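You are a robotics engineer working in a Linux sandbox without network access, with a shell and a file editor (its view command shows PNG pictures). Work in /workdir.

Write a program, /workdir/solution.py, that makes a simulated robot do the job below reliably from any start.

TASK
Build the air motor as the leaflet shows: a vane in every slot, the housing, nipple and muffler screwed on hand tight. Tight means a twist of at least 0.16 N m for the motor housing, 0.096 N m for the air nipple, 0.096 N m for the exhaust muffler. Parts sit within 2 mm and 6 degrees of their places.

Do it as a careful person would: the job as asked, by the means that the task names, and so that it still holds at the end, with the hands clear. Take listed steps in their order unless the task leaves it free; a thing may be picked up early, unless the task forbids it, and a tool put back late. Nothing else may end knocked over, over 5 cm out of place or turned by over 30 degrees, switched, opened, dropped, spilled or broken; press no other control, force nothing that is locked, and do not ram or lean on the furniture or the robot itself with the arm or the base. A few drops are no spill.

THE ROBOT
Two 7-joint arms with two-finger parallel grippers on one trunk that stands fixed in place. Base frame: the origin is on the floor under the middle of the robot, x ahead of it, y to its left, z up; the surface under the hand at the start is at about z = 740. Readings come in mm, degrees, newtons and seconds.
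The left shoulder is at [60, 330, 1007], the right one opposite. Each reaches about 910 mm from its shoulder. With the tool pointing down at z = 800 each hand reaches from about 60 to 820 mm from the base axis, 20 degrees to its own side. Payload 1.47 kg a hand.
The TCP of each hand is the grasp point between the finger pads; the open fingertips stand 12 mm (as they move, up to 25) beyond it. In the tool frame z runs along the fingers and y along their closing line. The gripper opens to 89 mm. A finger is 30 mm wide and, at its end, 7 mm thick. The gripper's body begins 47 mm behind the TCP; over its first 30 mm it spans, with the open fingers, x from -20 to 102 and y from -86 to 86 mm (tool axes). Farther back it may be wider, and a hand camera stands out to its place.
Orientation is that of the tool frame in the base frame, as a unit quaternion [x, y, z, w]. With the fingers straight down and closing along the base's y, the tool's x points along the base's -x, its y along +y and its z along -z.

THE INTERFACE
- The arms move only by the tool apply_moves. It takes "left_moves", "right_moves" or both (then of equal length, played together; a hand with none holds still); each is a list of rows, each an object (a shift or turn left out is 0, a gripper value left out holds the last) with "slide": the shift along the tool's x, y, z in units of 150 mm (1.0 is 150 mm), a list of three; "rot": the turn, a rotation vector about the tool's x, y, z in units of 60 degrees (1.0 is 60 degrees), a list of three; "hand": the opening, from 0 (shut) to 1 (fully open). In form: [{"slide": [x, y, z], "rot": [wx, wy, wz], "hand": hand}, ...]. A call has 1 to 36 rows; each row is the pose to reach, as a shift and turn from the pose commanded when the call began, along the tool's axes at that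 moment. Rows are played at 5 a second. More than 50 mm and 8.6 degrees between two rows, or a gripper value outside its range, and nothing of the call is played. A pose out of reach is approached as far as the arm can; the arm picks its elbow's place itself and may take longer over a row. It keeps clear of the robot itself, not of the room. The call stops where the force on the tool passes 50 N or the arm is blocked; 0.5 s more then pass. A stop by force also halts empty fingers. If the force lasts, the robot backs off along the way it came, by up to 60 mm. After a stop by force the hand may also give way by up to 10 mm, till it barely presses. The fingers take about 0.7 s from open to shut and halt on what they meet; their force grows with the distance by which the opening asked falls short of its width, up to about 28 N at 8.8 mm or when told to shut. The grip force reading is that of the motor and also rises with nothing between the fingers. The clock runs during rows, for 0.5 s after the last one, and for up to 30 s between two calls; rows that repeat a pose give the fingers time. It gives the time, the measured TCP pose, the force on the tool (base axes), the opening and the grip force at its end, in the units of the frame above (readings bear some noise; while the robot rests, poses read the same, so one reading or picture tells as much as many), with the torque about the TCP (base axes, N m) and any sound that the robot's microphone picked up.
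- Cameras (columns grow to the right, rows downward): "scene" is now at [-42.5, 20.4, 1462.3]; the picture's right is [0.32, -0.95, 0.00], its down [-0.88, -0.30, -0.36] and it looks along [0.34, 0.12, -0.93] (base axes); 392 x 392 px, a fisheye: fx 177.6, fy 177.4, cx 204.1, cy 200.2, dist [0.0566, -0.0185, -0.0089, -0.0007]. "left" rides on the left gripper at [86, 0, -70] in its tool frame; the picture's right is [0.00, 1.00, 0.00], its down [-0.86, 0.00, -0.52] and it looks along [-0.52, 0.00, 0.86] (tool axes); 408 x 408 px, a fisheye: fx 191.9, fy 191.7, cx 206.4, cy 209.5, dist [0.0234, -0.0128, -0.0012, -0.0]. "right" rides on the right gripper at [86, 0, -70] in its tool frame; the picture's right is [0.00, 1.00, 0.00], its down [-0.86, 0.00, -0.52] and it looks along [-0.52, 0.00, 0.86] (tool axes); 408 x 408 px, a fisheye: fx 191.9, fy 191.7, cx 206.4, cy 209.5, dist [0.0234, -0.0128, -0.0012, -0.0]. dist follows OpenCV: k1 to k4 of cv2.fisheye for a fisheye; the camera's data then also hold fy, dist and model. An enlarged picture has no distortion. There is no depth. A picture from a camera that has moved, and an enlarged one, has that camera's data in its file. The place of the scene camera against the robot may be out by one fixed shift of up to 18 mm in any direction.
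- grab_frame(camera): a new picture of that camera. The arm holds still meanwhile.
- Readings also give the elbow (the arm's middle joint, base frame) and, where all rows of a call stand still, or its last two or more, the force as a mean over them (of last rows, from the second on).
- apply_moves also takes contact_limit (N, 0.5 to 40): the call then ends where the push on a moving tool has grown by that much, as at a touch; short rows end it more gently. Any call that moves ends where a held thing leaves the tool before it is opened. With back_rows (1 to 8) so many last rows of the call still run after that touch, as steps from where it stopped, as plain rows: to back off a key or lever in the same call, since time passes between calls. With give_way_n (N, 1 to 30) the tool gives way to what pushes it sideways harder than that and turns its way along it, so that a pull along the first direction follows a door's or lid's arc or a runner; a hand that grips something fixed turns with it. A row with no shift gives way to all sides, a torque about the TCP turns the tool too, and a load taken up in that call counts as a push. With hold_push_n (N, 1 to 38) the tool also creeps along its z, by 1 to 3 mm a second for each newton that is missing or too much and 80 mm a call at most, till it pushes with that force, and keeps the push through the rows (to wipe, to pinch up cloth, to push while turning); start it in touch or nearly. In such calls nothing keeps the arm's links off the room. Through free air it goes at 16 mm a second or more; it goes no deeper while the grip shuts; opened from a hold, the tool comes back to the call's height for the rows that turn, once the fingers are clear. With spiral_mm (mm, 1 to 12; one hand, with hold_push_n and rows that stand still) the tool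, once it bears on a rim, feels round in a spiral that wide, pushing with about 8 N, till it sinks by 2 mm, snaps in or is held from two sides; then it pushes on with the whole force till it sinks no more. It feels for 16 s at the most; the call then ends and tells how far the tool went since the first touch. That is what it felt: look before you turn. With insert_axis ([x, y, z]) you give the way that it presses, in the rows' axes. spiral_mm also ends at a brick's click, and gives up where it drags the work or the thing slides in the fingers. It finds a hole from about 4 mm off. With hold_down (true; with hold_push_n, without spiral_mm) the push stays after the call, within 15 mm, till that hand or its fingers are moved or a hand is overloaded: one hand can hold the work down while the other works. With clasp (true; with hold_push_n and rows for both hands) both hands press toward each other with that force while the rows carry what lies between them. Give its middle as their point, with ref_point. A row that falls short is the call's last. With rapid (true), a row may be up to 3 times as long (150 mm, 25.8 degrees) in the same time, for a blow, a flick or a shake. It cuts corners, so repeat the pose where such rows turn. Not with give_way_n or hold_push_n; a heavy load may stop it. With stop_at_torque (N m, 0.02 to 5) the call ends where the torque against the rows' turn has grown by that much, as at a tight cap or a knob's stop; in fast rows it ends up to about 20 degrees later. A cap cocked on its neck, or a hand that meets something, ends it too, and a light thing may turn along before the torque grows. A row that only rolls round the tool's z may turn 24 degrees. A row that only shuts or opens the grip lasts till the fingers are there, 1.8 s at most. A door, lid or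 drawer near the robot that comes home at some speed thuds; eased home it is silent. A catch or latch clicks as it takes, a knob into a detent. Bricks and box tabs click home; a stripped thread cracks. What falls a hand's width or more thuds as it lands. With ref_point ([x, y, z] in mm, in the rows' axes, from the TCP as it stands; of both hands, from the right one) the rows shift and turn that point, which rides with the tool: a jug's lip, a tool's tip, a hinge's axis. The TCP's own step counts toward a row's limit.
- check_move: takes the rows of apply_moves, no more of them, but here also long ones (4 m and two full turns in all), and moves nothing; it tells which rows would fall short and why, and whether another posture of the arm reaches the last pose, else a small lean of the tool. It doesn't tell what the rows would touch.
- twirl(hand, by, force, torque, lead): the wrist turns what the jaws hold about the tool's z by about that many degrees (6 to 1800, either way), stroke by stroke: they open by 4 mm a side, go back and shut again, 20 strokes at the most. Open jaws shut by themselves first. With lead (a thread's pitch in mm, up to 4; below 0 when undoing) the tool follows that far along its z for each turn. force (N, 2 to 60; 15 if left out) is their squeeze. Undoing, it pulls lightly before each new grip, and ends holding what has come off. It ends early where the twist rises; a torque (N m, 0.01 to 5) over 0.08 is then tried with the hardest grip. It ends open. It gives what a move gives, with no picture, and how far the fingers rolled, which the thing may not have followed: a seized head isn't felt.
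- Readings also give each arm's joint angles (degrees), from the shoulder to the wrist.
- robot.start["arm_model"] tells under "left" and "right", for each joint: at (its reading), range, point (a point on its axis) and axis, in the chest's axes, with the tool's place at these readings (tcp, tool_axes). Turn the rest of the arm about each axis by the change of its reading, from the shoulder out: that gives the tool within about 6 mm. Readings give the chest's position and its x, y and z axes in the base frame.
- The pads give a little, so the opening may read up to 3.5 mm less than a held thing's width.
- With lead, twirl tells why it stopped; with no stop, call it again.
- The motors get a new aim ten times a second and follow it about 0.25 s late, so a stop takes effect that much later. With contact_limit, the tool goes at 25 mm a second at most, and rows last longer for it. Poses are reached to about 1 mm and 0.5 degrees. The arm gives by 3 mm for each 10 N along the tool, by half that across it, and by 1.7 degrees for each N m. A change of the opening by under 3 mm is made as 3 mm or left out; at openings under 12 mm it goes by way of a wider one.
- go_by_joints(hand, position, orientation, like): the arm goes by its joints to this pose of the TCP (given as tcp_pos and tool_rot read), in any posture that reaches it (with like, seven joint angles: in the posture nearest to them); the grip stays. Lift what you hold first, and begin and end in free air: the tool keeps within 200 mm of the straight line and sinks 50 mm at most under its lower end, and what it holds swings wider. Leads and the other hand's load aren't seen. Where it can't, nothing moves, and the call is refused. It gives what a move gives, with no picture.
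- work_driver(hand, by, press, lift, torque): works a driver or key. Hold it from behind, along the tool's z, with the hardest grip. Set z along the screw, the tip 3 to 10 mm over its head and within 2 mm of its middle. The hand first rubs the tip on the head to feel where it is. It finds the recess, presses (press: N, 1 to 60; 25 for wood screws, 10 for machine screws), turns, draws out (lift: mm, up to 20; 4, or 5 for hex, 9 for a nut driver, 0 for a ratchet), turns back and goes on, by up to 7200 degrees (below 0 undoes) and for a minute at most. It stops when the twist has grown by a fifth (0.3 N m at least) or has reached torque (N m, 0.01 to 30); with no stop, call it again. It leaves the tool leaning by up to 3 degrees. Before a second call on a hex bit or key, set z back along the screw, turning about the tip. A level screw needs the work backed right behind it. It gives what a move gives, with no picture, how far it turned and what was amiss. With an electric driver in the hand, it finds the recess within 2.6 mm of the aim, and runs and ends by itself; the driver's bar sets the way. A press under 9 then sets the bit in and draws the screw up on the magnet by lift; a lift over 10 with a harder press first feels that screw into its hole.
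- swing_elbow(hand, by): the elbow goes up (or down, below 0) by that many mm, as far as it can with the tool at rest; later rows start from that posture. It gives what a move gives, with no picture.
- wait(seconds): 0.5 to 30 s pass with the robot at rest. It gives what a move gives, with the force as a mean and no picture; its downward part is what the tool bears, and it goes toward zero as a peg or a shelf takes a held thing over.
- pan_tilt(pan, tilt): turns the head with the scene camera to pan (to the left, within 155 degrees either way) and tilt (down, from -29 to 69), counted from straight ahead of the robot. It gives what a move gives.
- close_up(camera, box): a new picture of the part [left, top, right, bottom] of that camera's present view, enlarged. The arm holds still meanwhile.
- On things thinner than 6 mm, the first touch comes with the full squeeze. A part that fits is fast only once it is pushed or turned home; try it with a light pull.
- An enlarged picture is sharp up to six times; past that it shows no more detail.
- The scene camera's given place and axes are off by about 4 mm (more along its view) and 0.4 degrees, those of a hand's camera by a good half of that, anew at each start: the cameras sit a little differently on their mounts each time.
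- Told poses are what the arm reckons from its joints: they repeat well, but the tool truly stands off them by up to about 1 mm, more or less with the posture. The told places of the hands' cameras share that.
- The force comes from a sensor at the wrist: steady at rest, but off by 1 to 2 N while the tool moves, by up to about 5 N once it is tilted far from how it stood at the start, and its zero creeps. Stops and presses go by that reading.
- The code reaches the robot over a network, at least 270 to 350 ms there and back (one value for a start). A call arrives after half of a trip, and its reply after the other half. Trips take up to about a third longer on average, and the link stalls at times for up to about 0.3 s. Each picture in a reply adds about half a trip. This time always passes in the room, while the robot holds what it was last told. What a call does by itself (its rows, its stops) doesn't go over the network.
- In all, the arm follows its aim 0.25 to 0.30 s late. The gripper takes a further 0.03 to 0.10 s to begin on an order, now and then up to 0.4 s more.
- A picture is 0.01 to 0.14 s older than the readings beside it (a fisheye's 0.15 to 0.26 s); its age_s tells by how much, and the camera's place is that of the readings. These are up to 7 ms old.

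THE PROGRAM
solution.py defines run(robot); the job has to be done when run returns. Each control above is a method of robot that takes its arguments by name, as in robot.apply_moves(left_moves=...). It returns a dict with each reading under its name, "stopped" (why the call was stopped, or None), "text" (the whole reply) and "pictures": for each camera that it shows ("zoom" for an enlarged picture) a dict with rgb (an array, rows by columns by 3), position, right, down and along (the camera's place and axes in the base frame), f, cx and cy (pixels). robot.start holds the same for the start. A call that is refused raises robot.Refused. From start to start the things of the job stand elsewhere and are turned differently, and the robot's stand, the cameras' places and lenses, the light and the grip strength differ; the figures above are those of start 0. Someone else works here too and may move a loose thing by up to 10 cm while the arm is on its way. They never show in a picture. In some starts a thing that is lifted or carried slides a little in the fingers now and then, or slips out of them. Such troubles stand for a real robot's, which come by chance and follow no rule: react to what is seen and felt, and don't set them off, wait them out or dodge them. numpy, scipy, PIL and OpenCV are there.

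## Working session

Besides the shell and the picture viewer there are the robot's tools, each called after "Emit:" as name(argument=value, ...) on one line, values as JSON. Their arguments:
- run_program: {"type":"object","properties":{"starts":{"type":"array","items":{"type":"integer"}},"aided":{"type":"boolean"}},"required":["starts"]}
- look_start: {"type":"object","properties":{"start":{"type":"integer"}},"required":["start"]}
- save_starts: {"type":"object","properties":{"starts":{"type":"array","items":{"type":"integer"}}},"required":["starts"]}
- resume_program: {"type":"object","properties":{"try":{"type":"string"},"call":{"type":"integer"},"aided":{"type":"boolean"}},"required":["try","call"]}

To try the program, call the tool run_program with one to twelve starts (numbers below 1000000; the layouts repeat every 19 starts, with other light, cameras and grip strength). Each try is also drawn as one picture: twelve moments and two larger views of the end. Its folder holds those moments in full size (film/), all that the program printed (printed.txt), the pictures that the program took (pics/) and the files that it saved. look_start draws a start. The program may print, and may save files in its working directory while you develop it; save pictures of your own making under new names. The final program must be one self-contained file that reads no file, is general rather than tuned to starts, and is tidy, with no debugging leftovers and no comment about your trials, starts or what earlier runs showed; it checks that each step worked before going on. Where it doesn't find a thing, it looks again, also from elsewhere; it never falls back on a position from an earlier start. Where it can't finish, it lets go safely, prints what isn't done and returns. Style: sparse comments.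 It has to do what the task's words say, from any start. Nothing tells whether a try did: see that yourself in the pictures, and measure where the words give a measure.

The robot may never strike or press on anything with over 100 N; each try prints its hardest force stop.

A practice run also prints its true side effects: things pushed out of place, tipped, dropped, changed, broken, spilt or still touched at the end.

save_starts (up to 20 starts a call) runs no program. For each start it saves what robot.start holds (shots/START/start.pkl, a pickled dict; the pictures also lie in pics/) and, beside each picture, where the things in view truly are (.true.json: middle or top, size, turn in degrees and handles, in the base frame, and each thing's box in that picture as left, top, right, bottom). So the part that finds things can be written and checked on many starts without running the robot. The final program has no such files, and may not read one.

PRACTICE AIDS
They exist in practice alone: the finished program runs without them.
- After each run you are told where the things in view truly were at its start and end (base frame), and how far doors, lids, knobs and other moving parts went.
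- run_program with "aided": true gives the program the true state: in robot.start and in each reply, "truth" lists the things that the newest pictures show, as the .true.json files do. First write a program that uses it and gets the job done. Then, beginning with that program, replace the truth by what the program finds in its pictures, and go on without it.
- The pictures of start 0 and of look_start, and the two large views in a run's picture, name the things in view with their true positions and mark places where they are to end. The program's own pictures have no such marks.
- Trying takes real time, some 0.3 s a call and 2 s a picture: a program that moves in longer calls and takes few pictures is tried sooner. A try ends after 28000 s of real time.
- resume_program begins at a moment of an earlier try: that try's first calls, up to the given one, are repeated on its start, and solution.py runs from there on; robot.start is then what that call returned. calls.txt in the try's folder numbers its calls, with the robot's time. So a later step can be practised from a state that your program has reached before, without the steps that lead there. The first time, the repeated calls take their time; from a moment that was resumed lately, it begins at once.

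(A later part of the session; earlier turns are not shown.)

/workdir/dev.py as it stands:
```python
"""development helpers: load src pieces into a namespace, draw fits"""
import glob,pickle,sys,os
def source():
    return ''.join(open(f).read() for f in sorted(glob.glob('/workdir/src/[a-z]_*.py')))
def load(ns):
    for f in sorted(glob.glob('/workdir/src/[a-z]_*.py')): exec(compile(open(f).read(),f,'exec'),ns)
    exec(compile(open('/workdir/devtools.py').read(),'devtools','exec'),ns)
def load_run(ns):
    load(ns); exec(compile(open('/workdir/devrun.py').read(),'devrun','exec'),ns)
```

```bash
cd /workdir && cat src/g_hands.py
```

```text
# ---------------------------------------------------------------- picking and placing

# Heights on the base: of the first look, of the rims that are met, of letting go (as planned and at most) and of the seat.
Way = namedtuple('Way', 'hover rims drops deep seat x swerve', defaults=(0, 0))
PROBES = [(0, 0), (0, 0), (0.7, 0), (-0.7, 0), (0, 0.7), (0, -0.7), (1.4, 0), (-1.4, 0), (2.1, 0), (-2.1, 0)]
# The leans at which a fallen part may be put down, the best first.
RIGHTINGS = (0, 30, 60, 75, 90, 180)
# The opening with which the fingertips bear on a part's top.
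PRESSING = {BEARING: 16, LINER: 47, ROTOR: 0, VANE: 0, PLATE: 24}

# How the shut fingers are set on a part to drag it: their lean, and how far off its middle.
DRAGGING = ((0, 0), (0, 11), (0, 14), (20, 0), (35, 0))


class Handling(Survey):
    def approach(self, part, arm, tool, opening):
        """Goes to just above a tool pose at a part and has a last look; gives the corrected pose and the height over it."""
        shape, before = part.shape, part.frame
        rise = max(40, spot(lowered(tool, opening, apply(before, shape.hull)[:, 2].max() + 18))[2] - spot(tool)[2])
        self.travel(arm, shift(z=rise) @ tool, opening)
        look = self.expect if self.in_sight(arm, part) else self.see
        look(arm, part, 12, (3, 3, 0.3, 1, 1, 1) if part.carrier and shape is VANE else None)
        k = 2 if 20 < tilt(before) < 160 else 0
        spin = wrap(heading(part.frame[:3, k]) - heading(before[:3, k])) * bool(k or shape.period)
        if norm(part.middle - middle_of(shape, before)) > 7 or abs(spin) > 12:
            raise Trouble(f'the {shape.name} has moved')
        return pose(part.middle) @ turn(Z * spin) @ pose(-middle_of(shape, before)) @ tool, rise

    def seize(self, part, arm, grasp):
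        shape = part.shape
        tool, rise = self.approach(part, arm, part.frame @ grasp.tool, grasp.opening)
        part.lost = True
        if shape is BEARING and stands(shape, part.frame):
            tool, rise = self.feel_top(arm, part, tool), 27
            arm.move(shift(z=12) @ tool, grasp.opening, 4, rest=3)
        self.descend(arm, shift(z=1.5 * grasp.low) @ tool, rise - 15)
        if grasp.low and arm.touch(6):
            arm.move(shift(z=-1.8) @ arm.aimed, rest=1)
            note('touch', arm, tool)
        for opening in (grasp.width + 3, max(0, grasp.width - 4)) if grasp.low or shape is BEARING else (0,):
            arm.grip(opening)
        note('grip', arm, tool, arm.opening)
        if arm.empty or not grasp.width - 5 < arm.opening < grasp.width + 2:
            raise Trouble(f'the fingers missed the {shape.name}')
        self.take(arm, part)

    def feel_top(self, arm, part, tool):
        """Corrects the height of a bearing and of its grasp by a touch, since it leaves the fingers little to hold."""
        level, width, _ = HOLDS[BEARING]
        top = shift(z=BEARING.height - level + tip(PRESSING[BEARING]) - tip(width)) @ tool
        arm.move(shift(z=20) @ top, PRESSING[BEARING], 10, rest=2)
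        if not arm.move(shift(z=4) @ top, step=4, contact_limit=4) or not arm.touch(8, 3):
            raise Trouble('the bearing is not at the height at which it was seen')
        note('touch', arm, top)
        error = shift(z=spot(arm.tool)[2] - spot(top)[2])
        part.local = inv(part.frame @ inv(part.local)) @ error @ part.frame
        arm.lift(6, 3)
        return error @ tool

    def descend(self, arm, tool, height):
        """Comes straight down to a tool pose, feeling for anything in the way."""
        near, close = shift(z=height) @ tool, shift(z=5) @ tool
        arm.move(near, rest=1)
        arm.play(arm.route(near, close, 5) + arm.route(close, tool, 1.7) + [tool], contact_limit=4)
        note('down', arm, tool)
        if spot(arm.tool)[2] - spot(tool)[2] > 3:
            raise Trouble('the fingers came down on something')
        arm.settle(tool, contact_limit=4)

    def take(self, arm, part):
        """Notes that the fingers hold a part; they have pushed it to their middle and squared it up."""
        local = inv(arm.tool) @ part.frame
        middle, axis = middle_of(part.shape, local), local[:3, 2]
        square = turn(np.degrees(np.cross(axis, unit(axis * ([1, 0, 1] if abs(axis[1]) < 0.7 else Y)))))
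        part.put(arm.tool @ pose(middle * [1, 0, 1]) @ square @ pose(-middle) @ local, arm)

    def pick(self, part, plan):
        note('plan', part.shape.name, plan.arm.side, show(plan.start @ plan.grasp.tool), show(plan.goal @ plan.grasp.tool))
        part.put(plan.start, part.carrier)
        self.seize(part, plan.arm, plan.grasp)
        plan.arm.lift(20, 5)

    def check_held(self, arm, part):
        if arm.empty or not self.see_held(arm, part):
            part.lost = True
            raise Trouble(f'the {part.shape.name} is not in the fingers as it was')

    def lower(self, arm, part, path, heights):
        """Lowers the held part along path(z), slowly at the given heights; gives the height reached."""
        floor = spot(path(0))[2]
        z, rows = spot(part.frame)[2] - floor, []
        while z > heights[-1]:
            z = max(heights[-1], z - np.clip(min(z - h for h in heights if z > h - 3) / 2, 1.1, 5))
            rows.append(path(z) @ inv(part.local))
        arm.play(rows + rows[-1:], contact_limit=5)
        note('lower', arm, rows[-1], spot(part.frame)[2] - floor)
        return spot(part.frame)[2] - floor

    def release(self, arm, part, T, carrier=None):
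        arm.grip(max(arm.opening + 8, 13))
        part.put(T, carrier)
        arm.lift(45, 8, rest=2)

    def see_base(self, arm, base):
        self.see_manifold(arm)
        if base.shape is ROTOR:
            base.local = shift(z=ROTOR_SEAT) @ turn(Z * heading(base.local[:3, 0]))
            self.expect(arm, base, 2, (1, 1, 0.05, 0.1, 0.1, 8), [turn(Z * a) for a in range(-24, 25, 6)])

    def align(self, arm, part, base, place, looks):
        """Brings the held part to a place on the base, going by what the camera sees of both."""
        for _ in range(looks):
            self.see_base(arm, base)
            goal = base.frame @ place @ inv(part.local)
            error = norm(spot(inv(base.frame @ place) @ part.frame)[:2])
            note('align', arm, goal, error)
            if error < 1.2 and norm(turn_of(inv(arm.tool) @ goal)) < 1.5:
                return
            arm.move(goal, rest=1)

    def insert(self, arm, part, way, base, place):
        """Lowers the held part into its place and lets go; where it meets a rim, tries a little to the side."""
        drop, entry = place[2, 3], way.rims[0] + 5
        swerve = way.swerve * (unit(spot(place) * [1, 1, 0]) if way.x else X)

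        def at(z, probe=(0, 0)):
            aside = apply(turn(Z * yaw_of(place @ inv(part.local))), (*probe, 0))
            return pose(aside + Z * (z - drop) + swerve * np.clip((z - 37) / 5, 0, 1)) @ place

        self.travel(arm, base.frame @ at(way.hover) @ inv(part.local))
        self.check_held(arm, part)
        self.align(arm, part, base, at(way.hover), 1)
        for k, probe in enumerate(PROBES):
            above = base.frame @ at(entry + 6 * (k == 1), probe) @ inv(part.local)
            if not arm.move(above, step=5, rest=2, contact_limit=8) and not k:
                raise Trouble(f'something is in the way of the {part.shape.name}')
            if k == 1 or part.shape is not VANE:
                self.check_held(arm, part)
            self.align(arm, part, base, at(entry, probe), 3)
            path, heights = lambda z: base.frame @ at(z, probe), (*way.rims, drop - 2)
            height = self.lower(arm, part, path, heights)
            for _ in way.rims if part.shape not in (VANE, BEARING) else ():
                before = height
                if height > way.deep and not arm.empty:
                    arm.wiggle()
                    height = self.lower(arm, part, path, heights)
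                if height > before - 2:
                    break
            if height < way.deep + 0.6 * min(k, 2) or arm.empty:
                return self.release(arm, part, base.frame @ at(way.seat), base)
        self.put_away(arm, part)
        raise Trouble(f'the {part.shape.name} does not go in')

    def free_places(self, part, lean):
        """Poses on a clear patch of the bench, the handiest first, with the part turned up to at most a lean."""
        shape, T = part.shape, part.frame
        T = turn(Y * min(0, lean - tilt(T))) @ turn(Z * -heading(T[:3, 2])) @ T
        rest = shift(*-middle_of(shape, T)[:2], self.bench - apply(T, shape.hull)[:, 2].min()) @ T
        places = self.centre * [1, 1, 0] + grid(np.arange(-190, -60, 30), np.arange(-240, 241, 30), [0])
        rooms = room(places[:, None] + disc(shape.radius + 20, 10) + Z * (self.bench + 5), self.others(part))
        costs = norm(places - self.centre * [1, 1, 0] + X * 140, axis=1) / 20 - rooms.min(1)
        return [pose(places[k]) @ S @ rest for k in np.argsort(costs)[:12:3] if rooms[k].min() > 5 for S in spins(360, 30)]

    def set_down(self, arm, part, T):
        self.travel(arm, shift(z=35) @ T @ inv(part.local))
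        if arm.empty:
            raise Trouble(f'the {part.shape.name} is not in the fingers')
        seen = self.see_held(arm, part)
        arm.move(shift(z=30) @ T @ inv(part.local))
        if self.lower(arm, part, lambda z: shift(z=z) @ T, (0, -4) if seen else (20, 10, 0, -8)) > (5 if seen else 25):
            raise Trouble(f'something is in the way of the {part.shape.name}')
        self.release(arm, part, T)

    def in_hand(self, part, goals):
        """The best of the goals (pose, cost) to which the hand that holds a part can bring it, or None."""
        arm = part.carrier
        options = ((cost, [(shift(z=3) @ T @ inv(part.local), arm.opening + 8)], k) for k, (T, cost) in enumerate(goals))
        return Planner(self, part).best(options, [arm])[1]

    def put_away(self, arm, part):
        """Sets a held part down on the bench, as upright as may be, to be looked for afresh."""
        for lean in RIGHTINGS:
            goals = [(T, k / 6) for k, T in enumerate(self.free_places(part, lean))]
            k = self.in_hand(part, goals)
            if k is not None:
                self.set_down(arm, part, goals[k][0])
                part.lost = True
                return
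        raise Trouble(f'there is no room to put the {part.shape.name} down')

    def relay(self, part, planner, goals):
        """A plan that brings a part to a place on the bench where it can be taken better, or None."""
        shape, start = part.shape, part.frame
        level = lies_level(shape, start)
        for T in self.free_places(part, 180 * level) if level or stands(shape, start) else ():
            plan = planner.carry(shape, start, [(T, 0)])
            if plan and planner.carry(shape, T, goals):
                return plan
        for lean in (180,) if level else RIGHTINGS:
            places = [T for T in self.free_places(part, lean) if tilt(T) < tilt(start) - 5 or norm(spot(T) - spot(start)) > 50]
            plan = planner.carry(shape, start, [(T, k / 6) for k, T in enumerate(places)])
            if plan:
                return plan
        return None

    def drag_plan(self, part):
        """The hand, its pose with the fingertips on top of a part, and the shift that draws the part into the open."""
        planner, hull = Planner(self, part), apply(part.frame, part.shape.hull)
        top = hull[hull[:, 2] > hull[:, 2].max() - 1.5].mean(0)
        steps = [S[:3, 0] * 35 for S in spins(360, 30)]
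        gaps = np.array([[room(hull + step * t, planner.others).min() for t in (0, 0.15, 0.5, 1)] for step in steps])
        ways = [k for k in np.argsort(-gaps[:, -1]) if gaps[k].min() > gaps[k, 0] - 1][:4]
        options = []
        for S, (lean, along), spin in product(spins(360, 30), DRAGGING, range(0, 360, 90)):
            tool = S @ turn(Y * lean) @ aim(spin)
            hand = apply(tool, hand_points(0))
            tool = pose(top - hand[hand[:, 2] < hand[:, 2].min() + 0.3].mean(0)) @ tool @ shift(along)
            options += [(lean / 10 + along / 3 - gaps[k, -1], [(pose(steps[k] * t + Z) @ tool, 0) for t in (0, 0.5, 1)],
                         (tool, steps[k])) for k in ways]
        arm, choice = planner.best(options)
        if not arm:
            part.lost = True
            raise Trouble(f'no hand can get at the {part.shape.name}')
        return arm, *choice

    def drag(self, part):
        """Draws a part out of a spot that is too tight for the fingers."""
        arm, tool, step = self.drag_plan(part)
        tool, _ = self.approach(part, arm, tool, 0)
        part.lost = True
        self.descend(arm, shift(z=4) @ tool, 20)
        if arm.touch(8, 3):
            arm.move(shift(z=-1.2) @ arm.aimed)
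            arm.move(pose(step) @ arm.aimed, step=3, contact_limit=15)
            part.local = pose(step) @ part.local
        note('drag', step, arm.read('ft_force'))
        arm.lift(45, 8, rest=2)

    def fetch(self, part, goals):
        """Takes a part so that the hand can bring it to one of the goals, by way of the bench if need be."""
        shape = part.shape
        for _ in range(6):
            planner, ready = Planner(self, part), stands(shape, part.frame) or lies_level(shape, part.frame)
            plan = ready and planner.carry(shape, part.frame, goals)
            if plan:
                return self.pick(part, plan)
            plan = self.relay(part, planner, goals)
            if plan:
                self.pick(part, plan)
                self.set_down(plan.arm, part, plan.goal)
            elif part.carrier:
                break
            else:
                self.drag(part)
            if not (plan and ready):
                part.lost = True
                self.find_again(part)
        part.lost = True
        raise Trouble(f'no hand can bring the {shape.name} to its place')
```

```bash
cd /workdir && cat src/h_job.py; cat devrun.py full.py drops.py tr.sh ed.py
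```

```text
# ---------------------------------------------------------------- the job

LOWER_BEARING = Way(82, (34,), (31,), 33.2, 26)
LINER_WAY = Way(82, (PIN_TOP,), (34,), 38, 34)
ROTOR_WAY = Way(82, (62.4, 34), (ROTOR_SEAT,), 29.5, ROTOR_SEAT, swerve=-1.5)
VANE_WAY = Way(70, (43.2,), (17.1, 22.1, 25.6, 30.6), 36, 7.6, 14.2, 0.5)
PLATE_WAY = Way(125, (106, PIN_TOP), (70,), 72.5, 70)
UPPER_BEARING = Way(125, (106, 84.2), (81.2,), 84.5, 76)
HOUSING_WAY = Way(125, (76, 45, 34), (27.3,), 29.8, 27.3)
NIPPLE_WAY = Way(50, (DECK,), (17.7,), 19.9, 17.7, PORT_X)
MUFFLER_WAY = Way(50, (DECK,), (17.7,), 19.9, 17.7, -PORT_X)

# The part's place and final height, the fingertips' height, the width gripped, the longest stroke and the twist to reach.
Thread = namedtuple('Thread', 'x seat level width opening strokes twist')
THREADS = {HOUSING: Thread(0, 22.6, 64, 64.7, 75, (92, 70, 50, 30), 0.26),
           NIPPLE: Thread(PORT_X, 13.8, 26, 17, 25, (54, 48), 0.16),
           MUFFLER: Thread(-PORT_X, 13.8, 26, 17, 25, (54, 48), 0.16)}
SPARE_TURN = 10
TRIES = 12


class Job(Handling):
    def __init__(self, robot):
        super().__init__(robot)
        self.mounted = []

    def places(self, part, way):
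        """The base that takes a part, and the poses (with their costs) in which it may be let go there."""
        if part.shape is VANE:
            rotor = self.the(ROTOR)
            free = [S for S in spins(360, 60) if all(angle(S[:3, 0], spot(vane.local) * [1, 1, 0]) > 30
                                                     for vane in self.carried(rotor))]
            return rotor, [(S @ shift(way.x, 0, z) @ F, (z - way.drops[0]) / 2)
                           for S, z, F in product(free, way.drops, spins(360, 180))]
        keyed = part.shape.period == 360
        return self.the(MANIFOLD), [(shift(way.x, 0, way.drops[0]) @ S, 0) for S in spins(0 if keyed else 360, 15)]

    def nearest_arm(self, part):
        return min(self.arms, key=lambda arm: norm(spot(arm.tool) - part.middle))

    def height_of(self, part):
        """How far above its seat a mounted part is seen; infinite where it is not seen from any side."""
        shape, seat = part.shape, part.local
        play = 1.5 if shape is VANE else 0.3
        turns = spins(60, 7.5) if shape.period == 60 else [np.eye(4)]
        guesses = [shift(z=z) @ S for z in ((0, 2, 7, 13, 20) if shape is VANE else (0, 2, 4.5, 7)) for S in turns]
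        for arm in chain([self.nearest_arm(part)], self.walk_round(shape, part.frame)):
            self.see_base(arm, part.carrier)
            view = self.see(arm, part, 1, (play, play, 2, 1.5, 1.5, 5), guesses)
            seen = view and (shape is not VANE or view.share('umber', apply(part.frame, grid(range(-3, 4), [0], [35.6]))) > 0.5)
            height, spin = part.local[2, 3], heading(part.local[:3, 0])
            part.local = pose(spot(seat)) @ turn(Z * spin) if shape.period == 60 else seat
            note('SEAT', shape.name, height if seen else None, seat[2, 3])
            if seen:
                return height - seat[2, 3]
        return math.inf

    def press(self, part):
        """Pushes a part down with the fingertips, rubbing it about where it sticks; True where it is felt to be down."""
        gap, planner, near = PRESSING[part.shape], Planner(self, part), self.nearest_arm(part)
        tools = [pinch(Z * (part.shape.height + 5), gap, spin) for spin in range(0, 360, 15)]
        options = [(abs(wrap(yaw_of(part.frame @ T) - yaw_of(near.tool))) / 30, [(shift(z=2) @ part.frame @ T, gap)], T)
                   for T in tools]
        arm, tool = planner.best(options, [near])
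        if not arm:
            arm, tool = planner.best(options)
        if not arm:
            return True
        self.travel(arm, shift(z=45) @ part.frame @ tool, gap)
        self.see_base(arm, part.carrier)
        tool = part.frame @ tool
        arm.move(shift(z=35) @ tool, rest=1)
        arm.play([shift(z=z) @ tool for z in (30, 25, 20, 16, 12, 9, *np.arange(7, -5, -1.0))], contact_limit=4)
        note('down', arm, tool)
        for radius, force in ((1.2, 5), (1.8, 10), (1.8, 20)) if part.shape is not VANE else ():
            if 2 < spot(arm.tool)[2] - spot(tool)[2] < 12:
                arm.rub(radius, force)
                note('down', arm, tool)
        down = spot(arm.tool)[2] - spot(tool)[2] < 2.5
        arm.lift(45, 8, rest=2)
        return down

    def seat(self, part):
        """Makes sure that a part is on its seat. A cocked bearing looks much like a seated one, so it is always pressed."""
        limit = 4 if part.shape is VANE else 2.7
        height = limit if part.shape is BEARING else self.height_of(part)
        if limit - 1.2 < height < math.inf and part.shape in PRESSING:
            height = self.height_of(part) if self.press(part) else math.inf
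        if height > limit:
            part.lost = True
            raise Trouble(f'the {part.shape.name} is not on its seat')

    def mount(self, part, way):
        base, places = self.places(part, way)
        if part.carrier is not base:
            goals = [(base.frame @ place, cost) for place, cost in places]
            if part.carrier not in self.arms:
                self.fetch(part, goals)
            k = self.in_hand(part, goals)
            if k is None:
                self.put_away(part.carrier, part)
                raise Trouble(f'the hand cannot bring the {part.shape.name} to its place')
            arm, place = part.carrier, places[k][0]
            try:
                self.insert(arm, part, way, base, place)
            except Trouble:
                if part.carrier is arm and arm.empty and norm(spot(inv(base.frame @ place) @ part.frame)[:2]) < 3:
                    part.put(base.frame @ shift(z=way.seat - place[2, 3]) @ place, base)
                raise
        self.seat(part)
        self.mounted.append(part)

    def mount_rotor(self):
        """The liner is free to swing about its pin till the rotor is in, so it is checked again after a mishap."""
        liner, rotor = self.the(LINER), self.the(ROTOR)
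        if rotor.mishaps and rotor.carrier is None:
            self.mount(liner, LINER_WAY)
        self.mount(rotor, ROTOR_WAY)

    def mount_vane(self):
        """Goes on with the vane at hand, else takes one that has fallen or the next in the rack."""
        waiting = [vane for vane in self.all(VANE) if vane not in self.mounted]
        vane = min(waiting, key=lambda vane: (vane.carrier not in (*self.arms, self.the(ROTOR)), vane.mishaps // 3,
                                              vane.carrier is not None, -vane.middle[1]))
        self.mount(vane, VANE_WAY)

    def stroke_plan(self, planner, manifold, thread):
        """The hand, first tool pose on the manifold and length of the strokes that screw a part down."""
        def tool(spin):
            return pinch((thread.x, 0, thread.level + 5), thread.width, spin)

        for stroke in thread.strokes:
            steps = np.linspace(0, stroke + SPARE_TURN, 2 + stroke // 15)
            arm, spin = planner.best((0, [(manifold @ tool(spin - step), thread.opening) for step in steps], spin)
                                     for spin in range(0, 360, 6))
            if arm:
                return arm, tool(spin), stroke
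        return None

    def screw(self, part):
        manifold, thread = self.the(MANIFOLD), THREADS[part.shape]
        plan = self.stroke_plan(Planner(self, part), manifold.frame, thread)
        if not plan:
            raise Trouble(f'no hand can turn the {part.shape.name}')
        arm, first, stroke = plan
        note('strokes', arm.side, yaw_of(manifold.frame @ first), stroke)
        self.travel(arm, manifold.frame @ shift(z=50) @ first, thread.opening)
        self.see_manifold(arm)
        first = manifold.frame @ first
        self.descend(arm, first, 40)
        for _ in range(1600 // stroke):
            zero = arm.read('ft_torque')[2]
            if not thread.width - 4 < arm.grip(thread.width - 4.6) < thread.width + 4:
                raise Trouble(f'the fingers missed the {part.shape.name}')
            rolls = [*np.linspace(6, stroke, 2 + stroke // 22), stroke]
            free = arm.nudge([turn(Z * a) for a in rolls], stop_at_torque=0.08)
            note('stroke', arm.opening, arm.read('ft_torque')[2] - zero, arm.read('ft_force'), free)
            tight = not free and self.tighten(arm, yaw_of(first) - stroke - SPARE_TURN, zero + thread.twist)
            arm.grip(thread.opening)
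            if tight:
                break
            if free:
                arm.nudge([turn(Z * -a) for a in rolls])
            arm.settle(first)
        else:
            raise Trouble(f'the {part.shape.name} does not get tight')
        arm.lift(50, 8, rest=2)
        part.local = shift(z=thread.seat - part.local[2, 3]) @ part.local
        if self.height_of(part) > 2:
            raise Trouble(f'the {part.shape.name} is not screwed home')

    def tighten(self, arm, last_yaw, twist):
        """Turns on in small steps with the hardest grip; True once the twist is there."""
        arm.grip(0)
        while wrap(yaw_of(arm.tool) - last_yaw) > 1.5:
            arm.nudge([turn(Z * 2.5)] * 3)
            note('tighten', arm.opening, arm.read('ft_torque')[2], twist)
            if arm.read('ft_torque')[2] > twist:
                return True
        return False

    def place_manifold(self):
        """Slides the manifold a little where it is too far off for the hands, or too near a leaflet."""
        manifold = self.the(MANIFOLD)
        start, planner = manifold.frame, Planner(self, *self.things)

        def workable(T):
            return room(apply(T, [Z * 75]), self.leaflets(), 99)[0] > 72 and all(
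                any(all(planner.reaches(T @ pinch((x, 0, 31), 17, spin + a), arm) for a in (-32, 0, 32)) for arm in self.arms)
                for x, spin in ((PORT_X, 180), (-PORT_X, 0)))

        if workable(start):
            return
        loose = self.others(*(thing for thing in self.things if thing.rests_on(manifold)))
        outline = grid(np.linspace(-82, 82, 21), np.linspace(-33, 33, 9), [5])
        for step in sorted(disc(130, 7), key=lambda step: (norm(spot(start) + step - self.centre) > 45, norm(step * [1, 4, 0]))):
            goal = pose(step) @ start
            way = np.array([apply(pose(step * t) @ start, outline) for t in (0.5, 1)])
            if room(way, loose).min() < 4 or not workable(shift(5) @ goal):
                continue
            grasps = [Grasp(pinch((x, 0, 13), 66, spin, pitch), 66, 80, cost + abs(x) / 30)
                      for x, spin, (pitch, cost) in product((-60, -30, 60), (0, 180), LEANS.items())]
            arm, grasp = Planner(self).best((grasp.cost, [(start @ grasp.tool, 80)], grasp) for grasp in grasps)
            if arm:
                self.seize(manifold, arm, grasp)
                arm.move(pose((spot(goal) - spot(manifold.frame)) * [1, 1, 0]) @ arm.aimed, step=4, rest=1, contact_limit=15)
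                self.release(arm, manifold, manifold.frame)
                return self.see_manifold(arm)
        raise Trouble('the manifold is out of reach')

    def recover(self):
        """Finds out what each hand still holds, and puts down what has shifted in it beyond telling."""
        for arm in self.arms:
            for part in self.carried(arm):
                arm.grip(arm.asked)
                if arm.empty or part.shape is MANIFOLD:
                    part.put(part.frame)
                    part.lost = True
                elif part.lost:
                    self.put_away(arm, part)
            if not self.carried(arm) and arm.opening < 80:
                arm.grip(max(arm.opening + 8, 13))

    def persist(self, step, *arguments):
        """Does a step, clearing up and trying again where it goes wrong."""
        for tries in range(TRIES):
            try:
                if tries:
                    self.recover()
                if step != self.survey:
                    for thing in self.things:
                        if thing.lost:
                            thing.mishaps += 1
                            self.find_again(thing)
                    self.place_manifold()
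                return step(*arguments)
            except Trouble as trouble:
                note('TROUBLE', trouble)
                if tries == TRIES - 1 or isinstance(trouble, Impasse):
                    raise

    def steps(self):
        yield 'finding the parts', self.survey
        bearings = self.all(BEARING)
        yield 'first bearing', self.mount, bearings[0], LOWER_BEARING
        yield 'liner', self.mount, self.the(LINER), LINER_WAY
        yield 'rotor', self.mount_rotor
        for k in range(6):
            yield f'vane {k + 1}', self.mount_vane
        yield 'end plate', self.mount, self.the(PLATE), PLATE_WAY
        yield 'second bearing', self.mount, bearings[1], UPPER_BEARING
        for shape, way in ((HOUSING, HOUSING_WAY), (NIPPLE, NIPPLE_WAY), (MUFFLER, MUFFLER_WAY)):
            yield f'putting on the {shape.name}', self.mount, self.the(shape), way
            yield f'screwing down the {shape.name}', self.screw, self.the(shape)

    def clear_hands(self):
        with suppress(Trouble):
            self.recover()
        for arm in self.arms:
            with suppress(Trouble):
                for part in self.carried(arm):
                    self.put_away(arm, part)
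            with suppress(Trouble):
                self.transit(arm, arm.home)

    def build(self):
        for k, (name, *step) in enumerate(self.steps()):
            if k < DEV.get('done', 0): continue  # dev
            note('STEP', k, name)
            try:
                self.persist(*step)
            except Trouble as trouble:
                print(f'Not done: {name} and all after it ({trouble}).')
                break
        else:
            print('The air motor is built.')
        self.clear_hands()
"""logging, state saving and resuming for practice runs (exec'd into the program's namespace)"""
import time,traceback
class Counting:
    def __init__(s,robot,n=0): s._r,s.n=robot,n; s.truth=None; s.start=robot.start; s.Refused=robot.Refused
    def __getattr__(s,k):
        f=getattr(s._r,k)
        def g(**a):
            s.n+=1
            if DEV['cell'].link.reading['t']>DEV.get('cap',1e9): raise RuntimeError('time cap')
            cut=DEV.pop('inject',None) if k=='apply_moves' else None
            if cut:
                key=[x for x in a if x.endswith('_moves')][0]; rows=a[key][:cut+3]; w=DEV['cell'].link.reading[key[:-5]+'opening']
                for row in rows[cut:]: row['hand']=min(1,(w+12)/89)
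                f(**{key:rows}); s.n+=1; r=dict(f(**{key:[{'hand':0}]*4})); r['stopped']='INJECTED drop'; log('INJECT',cut); return r
            r=f(**a); s.truth=r.get('truth',s.truth)
            extra=[l for l in r.get('text','').split('\n') if any(w in l.lower() for w in('sound','heard','thud','crack','click'))]
            if extra: log('SOUND',extra)
            if r.get('stopped') and 'changed by as much' not in r['stopped'] and 'the torque' not in r['stopped']: log('STOP',r['stopped'][:200])
            return r
        return g
DEV={}
LOG=open('log.txt','w')
def log(*a): print(f"[{DEV['robot'].n} {DEV['cell'].link.reading['t']:.0f}s]",*a,flush=True,file=LOG)
def note(kind,*a):
    if kind in('see','held','confirm'):
        view,thing,T,score,others=a; n=DEV['robot'].n
        d=spot(T)-spot(thing.frame); r=turn_of(T@inv(thing.frame))
        if kind=='held': R=thing.carrier.tool[:3,:3]; d=(middle_of(thing.shape,T)-thing.middle)@R; r=r@R
        if kind=='see' and thing.carrier: d=spot(inv(thing.carrier.frame)@T)
        log(kind,thing.shape.name,f'{score:.2f}',show(T),'d',d,'r',r.round(1))
        Image.fromarray(draw(view,[(thing.shape,T)],2,others,f'{n} {kind} {thing.shape.name} {score:.2f}')).save(f'o{n:03d}.jpg',quality=88)
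        DEV.setdefault('views',[]).append((n,kind,thing.shape.name,dump(view),thing.frame,T,[(s.name,S) for s,S in others],[(x.tool,x.opening) for x in DEV['cell'].arms]))
    elif kind=='inspect':
        views,thing,T,score,others=a; n=DEV['robot'].n
        log(kind,thing.shape.name,f'{score:.2f}',show(T),'seed',spot(thing.frame))
        Image.fromarray(np.hstack([draw(v,[(thing.shape,T)],1,others,f'{n} {kind} {score:.2f}') for v in views])).save(f'o{n:03d}.jpg',quality=88)
        DEV.setdefault('views',[]).append((n,kind,thing.shape.name,[dump(v) for v in views],thing.frame,T,[(shape_names().get(id(s)),S) for s,S in others],truth()))
    elif kind=='overview':
        view,thing=a; n=DEV['robot'].n; Image.fromarray(view.rgb).save(f'o{n:03d}.jpg',quality=88)
        DEV.setdefault('views',[]).append((n,kind,thing.shape.name,dump(view),thing.frame,None,[(shape_names().get(id(s)),S) for s,S in DEV['cell'].others(thing)],truth()))
    elif kind in('down','grip','align','lower','touch'):
        arm,goal=a[:2]; st=DEV['cell'].link.reading.get('stopped')
        log(kind,'off',spot(arm.tool)-spot(goal),turn_of(arm.tool@inv(goal)).round(1),'F',arm.read('ft_force'),*[np.round(x,2) for x in a[2:]],st or '')
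    elif kind=='STEP': DEV['done']=a[0]; log('=====',*a); save_state(DEV['cell'])
    elif kind=='TROUBLE': log('TROUBLE',*a); DEV['troubles']=DEV.get('troubles',0)+1
    else: log(kind,*[np.round(x,2) if isinstance(x,(float,np.ndarray)) else x for x in a])
def truth(): return DEV['robot'].truth
def shape_names(): return {id(v):k for k,v in globals().items() if isinstance(v,Shape)}
def save_state(cell,tag=''):
    N=shape_names(); n=DEV['robot'].n; objs=cell.things+cell.arms
    st=dict(n=n,done=DEV.get('done',0),bench=cell.bench,centre=cell.centre,start=DEV['start'],things=[(N[id(t.shape)],t.local,objs.index(t.carrier) if t.carrier else None,{k:v for k,v in vars(t).items() if k not in('shape','local','carrier','source')}|{'src':(objs.index(t.source[0]) if t.source[0] else None,t.source[1])}) for t in cell.things],mounts=[a.mount for a in cell.arms],mounted=[cell.things.index(t) for t in cell.mounted])
    pickle.dump(st,open(f'state{n}.pkl','wb')); log('STATE',tag)
def begin(robot,cls,resume=None):
    st=pickle.load(open('/workdir/runs/'+resume,'rb')) if resume else None
    R=Counting(robot,st['n'] if st else 0); now=robot.start
    if st: R.start=st['start']
    DEV.update(robot=R,start={k:v for k,v in R.start.items() if k!='truth'}); cell=DEV['cell']=cls(R)
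    if st:
        cell.link.reading=now; cell.bench=st['bench']; cell.centre=st.get('centre'); DEV['done']=st.get('done',0)
        cell.things=[Thing(globals()[n],L) for n,L,_,_ in st['things']]; objs=cell.things+cell.arms
        for t,(_,_,c,extra) in zip(cell.things,st['things']): t.carrier=objs[c] if c is not None else None; vars(t).update(extra)
        for t in cell.things:
            k,L=vars(t).pop('src',(None,t.local)); t.source=(objs[k] if k is not None else None,L)
        cell.mounted=[cell.things[k] for k in st['mounted']]
        for a,m in zip(cell.arms,st['mounts']): a.mount=m; a.calibrated=True
    return cell
def finish(): pickle.dump(DEV.get('views',[]),open('views.pkl','wb'))

def inject(seed,odds):
    """practice only: opens the hand at a random point of a part's first carry, with the given odds by part name"""
    rng=np.random.default_rng(seed); go=Arm.go; pick=Handling.pick; todo={}
    def picked(cell,part,plan):
        if id(part) not in todo: todo[id(part)]=rng.uniform(-0.25,1) if rng.random()<odds.get(part.shape.name,0) else None
        pick(cell,part,plan)
    def patched(arm,poses,opening=None):
        held=DEV['cell'].carried(arm); f=todo.get(id(held[0])) if held else None
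        if f is not None and (f<0 or len(poses)>8):
            DEV['inject']=3 if f<0 else max(1,min(33,int(f*len(poses)))); todo[id(held[0])]=None; log('DROP',held[0].shape.name,f'{f:.2f}')
        go(arm,poses,opening)
    Arm.go=patched; Handling.pick=picked
import sys; sys.path.insert(0,'/workdir')
import dev; dev.load_run(globals())
def run(robot):
    c=begin(robot,Job,None)
    DEV['cap']=2600
    try: c.build()
    except Exception: traceback.print_exc(file=LOG); print('CRASH')
    print('steps',DEV.get('done'),'troubles',DEV.get('troubles',0))
    finish()
import sys,os; sys.path.insert(0,'/workdir')
import dev; dev.load_run(globals())
def run(robot):
    c=begin(robot,Job,None)
    DEV['cap']=5000
    inject(int(os.getcwd().split('start')[-1]),{'bearing':.4,'liner':.5,'rotor':.5,'vane':.3,'end plate':.6,'housing':.7,'nipple':.8,'muffler':.8})
    try: c.build()
    except Exception: traceback.print_exc(file=LOG); print('CRASH')
    print('steps',DEV.get('done'),'troubles',DEV.get('troubles',0))
    finish()
#!/bin/bash
# tr.sh run: the troubles of a run in short
for f in runs/$1*/log.txt; do echo "## $(dirname $f|cut -c6-)"; grep -E "=====|DROP|TROUBLE|SHORT|Error|drag|STOP" $f | grep -v INJECTED | sed -E 's/===== [0-9]+ /==/; s/TROUBLE //; s/^\[([0-9]+) [0-9]+s\] /\1 /; s/putting on the //; s/the //g' | cut -c1-${2:-48} | awk '/==/{p=$0;next}{if(p)printf "\n%s: ",p;p="";printf "%s; ",$0}END{print "\nlast " p}'; done
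def sub(p,a,b):
    p='/workdir/src/'+p; s=open(p).read(); assert s.count(a)==1,(p,s.count(a),a); open(p,'w').write(s.replace(a,b))
def cut(p,start,end,new):
    p='/workdir/src/'+p; s=open(p).read(); a=s.index(start); b=s.index(end,a) if end else len(s); open(p,'w').write(s[:a]+new+s[b:])
```

```bash
cd /workdir && ./tr.sh 033 && cat t25.py t26.py t18.py && grep -n "see vane" runs/033_start6/log.txt | awk '{print}' | cut -c1-170 | head -30
```

```text
## 033_start0

48 ==first bearing: 63 STOP stopped in row 11 (right hand): held thi; 63 right arm stopped on its way: stopped in row ; 
108 ==liner: 115 DROP liner -0.20; 
151 ==rotor: 159 DROP rotor 0.77; 177 rotor is not on its seat; 
348 ==vane 6: 351 vane has moved; 356 vane has moved; 
387 ==end plate: 396 DROP end plate 0.82; 415 end plate is not on its seat; 428 end plate is not where it was; 
463 ==second bearing: 477 DROP bearing 0.66; 536 bearing is not to be seen; 608 bearing is not to be seen; 
last 
## 033_start1

106 ==rotor: 113 DROP rotor 0.94; 127 rotor is not on its seat; 
242 ==vane 5: 250 STOP stopped in row 19 (left hand): held thi; 250 left arm stopped on its way: stopped in row ; 
287 ==vane 6: 296 DROP vane 0.69; 
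309 ==end plate: 317 DROP end plate 0.16; 
385 ==housing: 392 DROP housing 0.32; 
489 ==nipple: 496 DROP nipple 0.25; 572 nipple is not where it was; 
724 ==muffler: 731 STOP stopped in row 4 (right hand): held thi; 731 right arm stopped on its way: stopped in row; 757 drag [-35.   0.   0.] [ 0.8  0.7 -0.7]; 780 fingers missed muffler; 805 drag [-35.   0.   0.] [ 1.1  0.3 -1. ]; 829 DROP muffler 0.08; 856 STOP stopped in row 13 (right hand): held th; 856 right arm stopped on its way: stopped in row; 883 drag [-35.   0.   0.] [2.4 0.5 3.1]; 
last 920 ==screwing down muffler
## 033_start2

65 ==first bearing: 79 DROP bearing 0.12; 133 STOP stopped in row 1 (right hand): held thi; 133 fingers missed bearing; 
197 ==rotor: 205 DROP rotor 0.50; 
253 ==vane 1: 257 vane has moved; 262 vane has moved; 267 vane has moved; 272 vane has moved; 
295 ==vane 2: 298 vane has moved; 303 vane has moved; 308 vane has moved; 313 vane has moved; 318 vane has moved; 325 DROP vane -0.18; 
387 ==vane 3: 391 vane has moved; 396 vane has moved; 401 vane has moved; 406 vane has moved; 411 vane has moved; 420 DROP vane 0.57; 443 vane is not on its seat; 475 drag [ 0. 35.  0.] [-0.2 -1.5  3.1]; 
541 ==vane 4: 545 vane has moved; 550 vane has moved; 555 vane has moved; 560 vane has moved; 565 vane has moved; 570 vane has moved; 
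593 ==vane 5: 600 DROP vane 0.29; 656 drag [ 0. 35.  0.] [-0.1 -0.3  3.5]; 680 drag [ 0. 35.  0.] [-0.6 -1.3  4.4]; 764 drag [ 0. 35.  0.] [ 0.  -0.9  2. ]; 778 no hand can bring vane to its place; 
877 ==vane 6: 907 vane is not on its seat; 1000 vane is not to be seen; 1083 vane is not to be seen; 
last 
## 033_start5

78 ==liner: 81 liner is not where it was; 
131 ==vane 1: 137 DROP vane -0.18; 
209 ==vane 3: 212 vane has moved; 216 vane has moved; 
237 ==vane 4: 243 DROP vane -0.19; 259 vane has moved; 263 vane has moved; 
285 ==vane 5: 288 vane has moved; 292 vane has moved; 
313 ==vane 6: 316 vane has moved; 320 vane has moved; 
351 ==end plate: 358 DROP end plate 0.29; 
623 ==muffler: 631 DROP muffler 0.37; 
last 673 ==screwing down muffler
## 033_start6

89 ==liner: 97 DROP liner 0.21; 
133 ==rotor: 141 DROP rotor 0.98; 
201 ==vane 2: 204 vane has moved; 209 vane has moved; 214 vane has moved; 219 vane has moved; 
261 ==vane 4: 264 vane has moved; 274 SHORT left [556.32 7.20 889.05] h-74.9 z(0.1; 277 robot refused: it found no way there; nothin; 280 SHORT left [556.32 7.20 889.05] h-74.9 z(0.1; 283 robot refused: it found no way there; nothin; 286 SHORT left [556.32 7.20 889.05] h-74.9 z(0.1; 289 robot refused: it found no way there; nothin; 292 SHORT left [556.32 7.20 889.05] h-74.9 z(0.1; 295 robot refused: it found no way there; nothin; 297 SHORT left [556.32 7.20 889.05] h-74.9 z(0.1; 300 robot refused: it found no way there; nothin; 307 something is in way of vane; 380 vane does not go in; 435 SHORT right [556.66 7.43 888.82] h-73.5 z(0.; 438 robot refused: it found no way there; nothin; 441 SHORT right [556.66 7.43 888.82] h-73.5 z(0.; 444 robot refused: it found no way there; nothin; 447 SHORT right [556.66 7.43 888.82] h-73.5 z(0.; 450 robot refused: it found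 no way there; nothin; 453 SHORT right [556.66 7.43 888.82] h-73.5 z(0.; 456 robot refused: it found no way there; nothin; 
last 
## 033_start7

113 ==vane 1: 120 DROP vane 0.13; 
191 ==vane 3: 198 DROP vane 0.78; 219 vane is not on its seat; 249 drag [ 0. 35.  0.] [-0.5 -1.4  3.3]; 266 SHORT left [465.38 178.85 807.32] h143.5 z(-; 269 robot refused: it found no way there; nothin; 272 SHORT left [465.38 178.85 807.32] h143.5 z(-; 275 robot refused: it found no way there; nothin; 278 SHORT left [465.38 178.85 807.32] h143.5 z(-; 327 STOP stopped in row 13 (left hand): held thi; 380 STOP stopped in row 4 (left hand): held thin; 380 left arm stopped on its way: stopped in row ; 407 SHORT left [485.67 138.24 802.23] h-60.0 z(2; 410 robot refused: it found no way there; nothin; 412 SHORT left [486.02 140.43 805.90] h-11.8 z(3; 415 robot refused: it found no way there; nothin; 417 SHORT left [486.02 140.43 805.90] h-11.8 z(3; 420 robot refused: it found no way there; nothin; 422 SHORT left [486.02 140.43 805.90] h-11.8 z(3; 425 robot refused: it found no way there; nothin; 427 SHORT left [486.02 140.43 805.90] h-11.8 z(3; 430 robot refused: it found no way there; nothin; 432 SHORT left [486.02 140.43 805.90] h-11.8 z(3; 435 robot refused: it found no way there; nothin; 437 SHORT left [486.02 140.43 805.90] h-11.8 z(3; 440 robot refused: it found no way there; nothin; 442 SHORT left [486.02 140.43 805.90] h-11.8 z(3; 447 SHORT left [300.00 450.00 1000.00] h-90.0 z(; 
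last 
"""scores and poses of saved 'see' views under the current source; writes pics/t25_<tag>.pkl"""
from t18 import *
import sys
out={}
for sh in (MANIFOLD,BEARING,LINER,ROTOR,VANE,PLATE,HOUSING,NIPPLE,MUFFLER):
    rows=[]
    for k,(f,n,kind,v,before,T,o) in enumerate(views(sh.name,('see','confirm'),'032_start[45][014679]')):
        if sh in(MANIFOLD,) and k%12 or sh in(ROTOR,VANE) and k%3: continue
        S,s=fit([v],sh,T,(1,1,.3,.3,.3,3),o,1); rows.append((f,n,kind,S,s))
    out[sh.name]=rows
pickle.dump(out,open(f'pics/t25_{sys.argv[1]}.pkl','wb'))
if len(sys.argv)>2:
    old=pickle.load(open(f'pics/t25_{sys.argv[2]}.pkl','rb'))
    for k in out:
        a=np.array([r[4] for r in old[k]]); b=np.array([r[4] for r in out[k]]); d=np.array([norm(spot(p[3])-spot(q[3])) for p,q in zip(old[k],out[k])]); g=a>0.36
        print(k,len(a),'old',np.percentile(a[g],[0,10,50]),'new',np.percentile(b[g],[0,10,50]),'diff',np.percentile((b-a)[g],[0,50,100]),'shift',np.percentile(d[g],[50,100]))
"""replay the search for lost parts on saved views"""
from t18 import *
import sys,time
N={v.name:v for v in (MANIFOLD,BEARING,LINER,ROTOR,VANE,PLATE,HOUSING,NIPPLE,MUFFLER)}
run=sys.argv[1]; want=[int(x) for x in sys.argv[2:]]; known=None
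for n,kind,nm,d,before,T,others,arms in pickle.load(open(f'runs/{run}/views.pkl','rb')):
    sh=N[nm]
    if kind in('overview','inspect'): known=[(globals()[a],S) for a,S in others if a]
    if known is None or want and n not in want: continue
    t=time.time()
    if kind=='confirm':
        v=View(*d); r=26+sh.radius/2
        S,s=recognise([v],sh,likely_poses(v,sh,spot(before),r,740,known),4,known,4); V=[v]
    elif kind=='inspect':
        V=[View(*x) for x in d]; m=middle_of(sh,before); r=14+sh.radius/5
        S,s=fullest_fit(V,sh,[recognise(V,sh,[before],r,known,12)]+[recognise(V,sh,likely_poses(v,sh,m,r,740,known),4,known,4) for v in V])
    else: continue
    print(n,kind,nm,f'{s:.2f}',show(S),f'tilt {tilt(S):.0f}','| was',show(T),f'{tilt(T):.0f}',f'{time.time()-t:.1f}s',flush=True)
    Image.fromarray(np.hstack([draw(v,[(sh,S)],1,known,f'{n} {s:.2f}') for v in V])).save(f'pics/r{n}.jpg')
import dev; dev.load(globals())
import glob
def views(name,kinds,runs='029_*'):
    N={v.name:v for v in (MANIFOLD,BEARING,LINER,ROTOR,VANE,PLATE,HOUSING,NIPPLE,MUFFLER)}
    for f in sorted(glob.glob(f'runs/{runs}/views.pkl')):
        for n,kind,nm,d,before,T,others,arms in pickle.load(open(f,'rb')):
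            if nm==name and kind in kinds:
                v=View(d[0],d[1],d[2]); o=[(N[a],S) for a,S in others if a in N]
                o+=[(fingers_shape(round(op)),t) for t,op in arms]
                yield f,n,kind,v,before,T,o
if __name__=='__main__':
    G=[]
    for f,n,kind,v,before,T,o in views('end plate',('see',)):
        if before[2,3]>800: G.append([[v],before,(1,1,0.2,.2,.2,3),o])
        elif norm(spot(T)-spot(before))<4: G.append([[v],T,(3,3,0.4,.2,.2,3),o])
    print(len(G))
    def build(p): return (Shape('end plate', 14.2, 28.9).tube(28.8, 0, 6, bore=5.4, outlined=False)
         .tube(17, 6, 13.4, bore=13.1).tube(16.2, 13, 14.2, bore=14, outlined=False)
         .ring(p['z1'], p['r1']).ring(6,p['r2']).ring(p['z3'], p['r3'], p['r4']).ring(6, 2.68, x=PIN_X).ring(p['z0'], p['r0']).ring(0,5.9))
    tune(build,dict(z1=6,r1=28.52,r2=5.9,z3=14.2,r3=16.13,r4=14.09,z0=0,r0=28.6),G,['r1','r2','z3','r3','r4','r0','z0'],(1,.6,.4))
    for g in G: print(show(g[1]))
98:[184 372s] see vane 0.81 [460.03 364.57 743.90] h0.1 z(-0.2,0.1) d [ 0.05 88.99  3.91] r [-0.1 -0.2  0.1]
111:[201 401s] see vane 0.78 [536.48 34.25 773.25] h165.7 z(-0.1,-0.0) d [ -7.61 -12.83   6.87] r [ 0.1 -0.1  1. ]
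116:[204 413s] see vane 0.63 [469.73 328.59 743.87] h-0.3 z(-0.0,0.1) d [ 9.77 53.01  3.89] r [-0.1 -0.  -0.2]
119:[209 421s] see vane 0.79 [460.07 328.61 743.88] h-0.3 z(-0.3,0.1) d [ 0.11 53.02  3.9 ] r [ 0.  -0.3 -0. ]
122:[214 430s] see vane 0.52 [469.86 329.02 743.88] h-0.2 z(-0.3,-0.1) d [ 9.9  53.44  3.89] r [ 0.1 -0.   0.1]
125:[219 438s] see vane 0.75 [460.06 328.52 743.88] h-0.1 z(-0.6,0.0) d [ 0.1  52.93  3.9 ] r [-0.1 -0.2  0.1]
128:[224 446s] see vane 0.82 [460.19 328.60 743.88] h-0.0 z(-0.8,0.1) d [ 0.23 53.01  3.9 ] r [-0.1 -0.3  0.1]
141:[241 474s] see vane 0.87 [539.96 19.55 774.31] h-134.5 z(0.0,0.5) d [  7.99 -12.96   7.77] r [-0.5  0.   0.8]
146:[244 484s] see vane 0.83 [460.20 292.61 743.90] h-0.0 z(-0.2,0.1) d [ 0.26 17.03  3.91] r [-0.1 -0.2 -0. ]
159:[261 510s] see vane 0.86 [561.00 41.36 775.22] h45.3 z(-0.2,0.0) d [-7.96 13.5   8.46] r [ 0.1 -0.2  0.1]
164:[264 517s] see vane 0.60 [469.95 256.56 743.88] h-0.2 z(-0.0,0.1) d [ 10.03 -19.03   3.89] r [-0.1 -0.  -0.2]
167:[269 525s] see vane 0.54 [469.98 256.61 743.86] h-0.7 z(-0.0,0.1) d [ 10.06 -18.97   3.87] r [ 0.1  0.  -0.5]
302:[399 756s] see vane 0.75 [382.92 -6.76 744.92] h106.6 z(-5.5,-57.0) d [-0.33  0.82 -0.87] r [-2.6  0.9 -0.2]
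311:[429 829s] see vane 0.90 [382.54 -28.75 740.00] h-151.5 z(-0.0,0.1) d [-0.47 -0.16  0.  ] r [-0.1 -0.   1.4]
```

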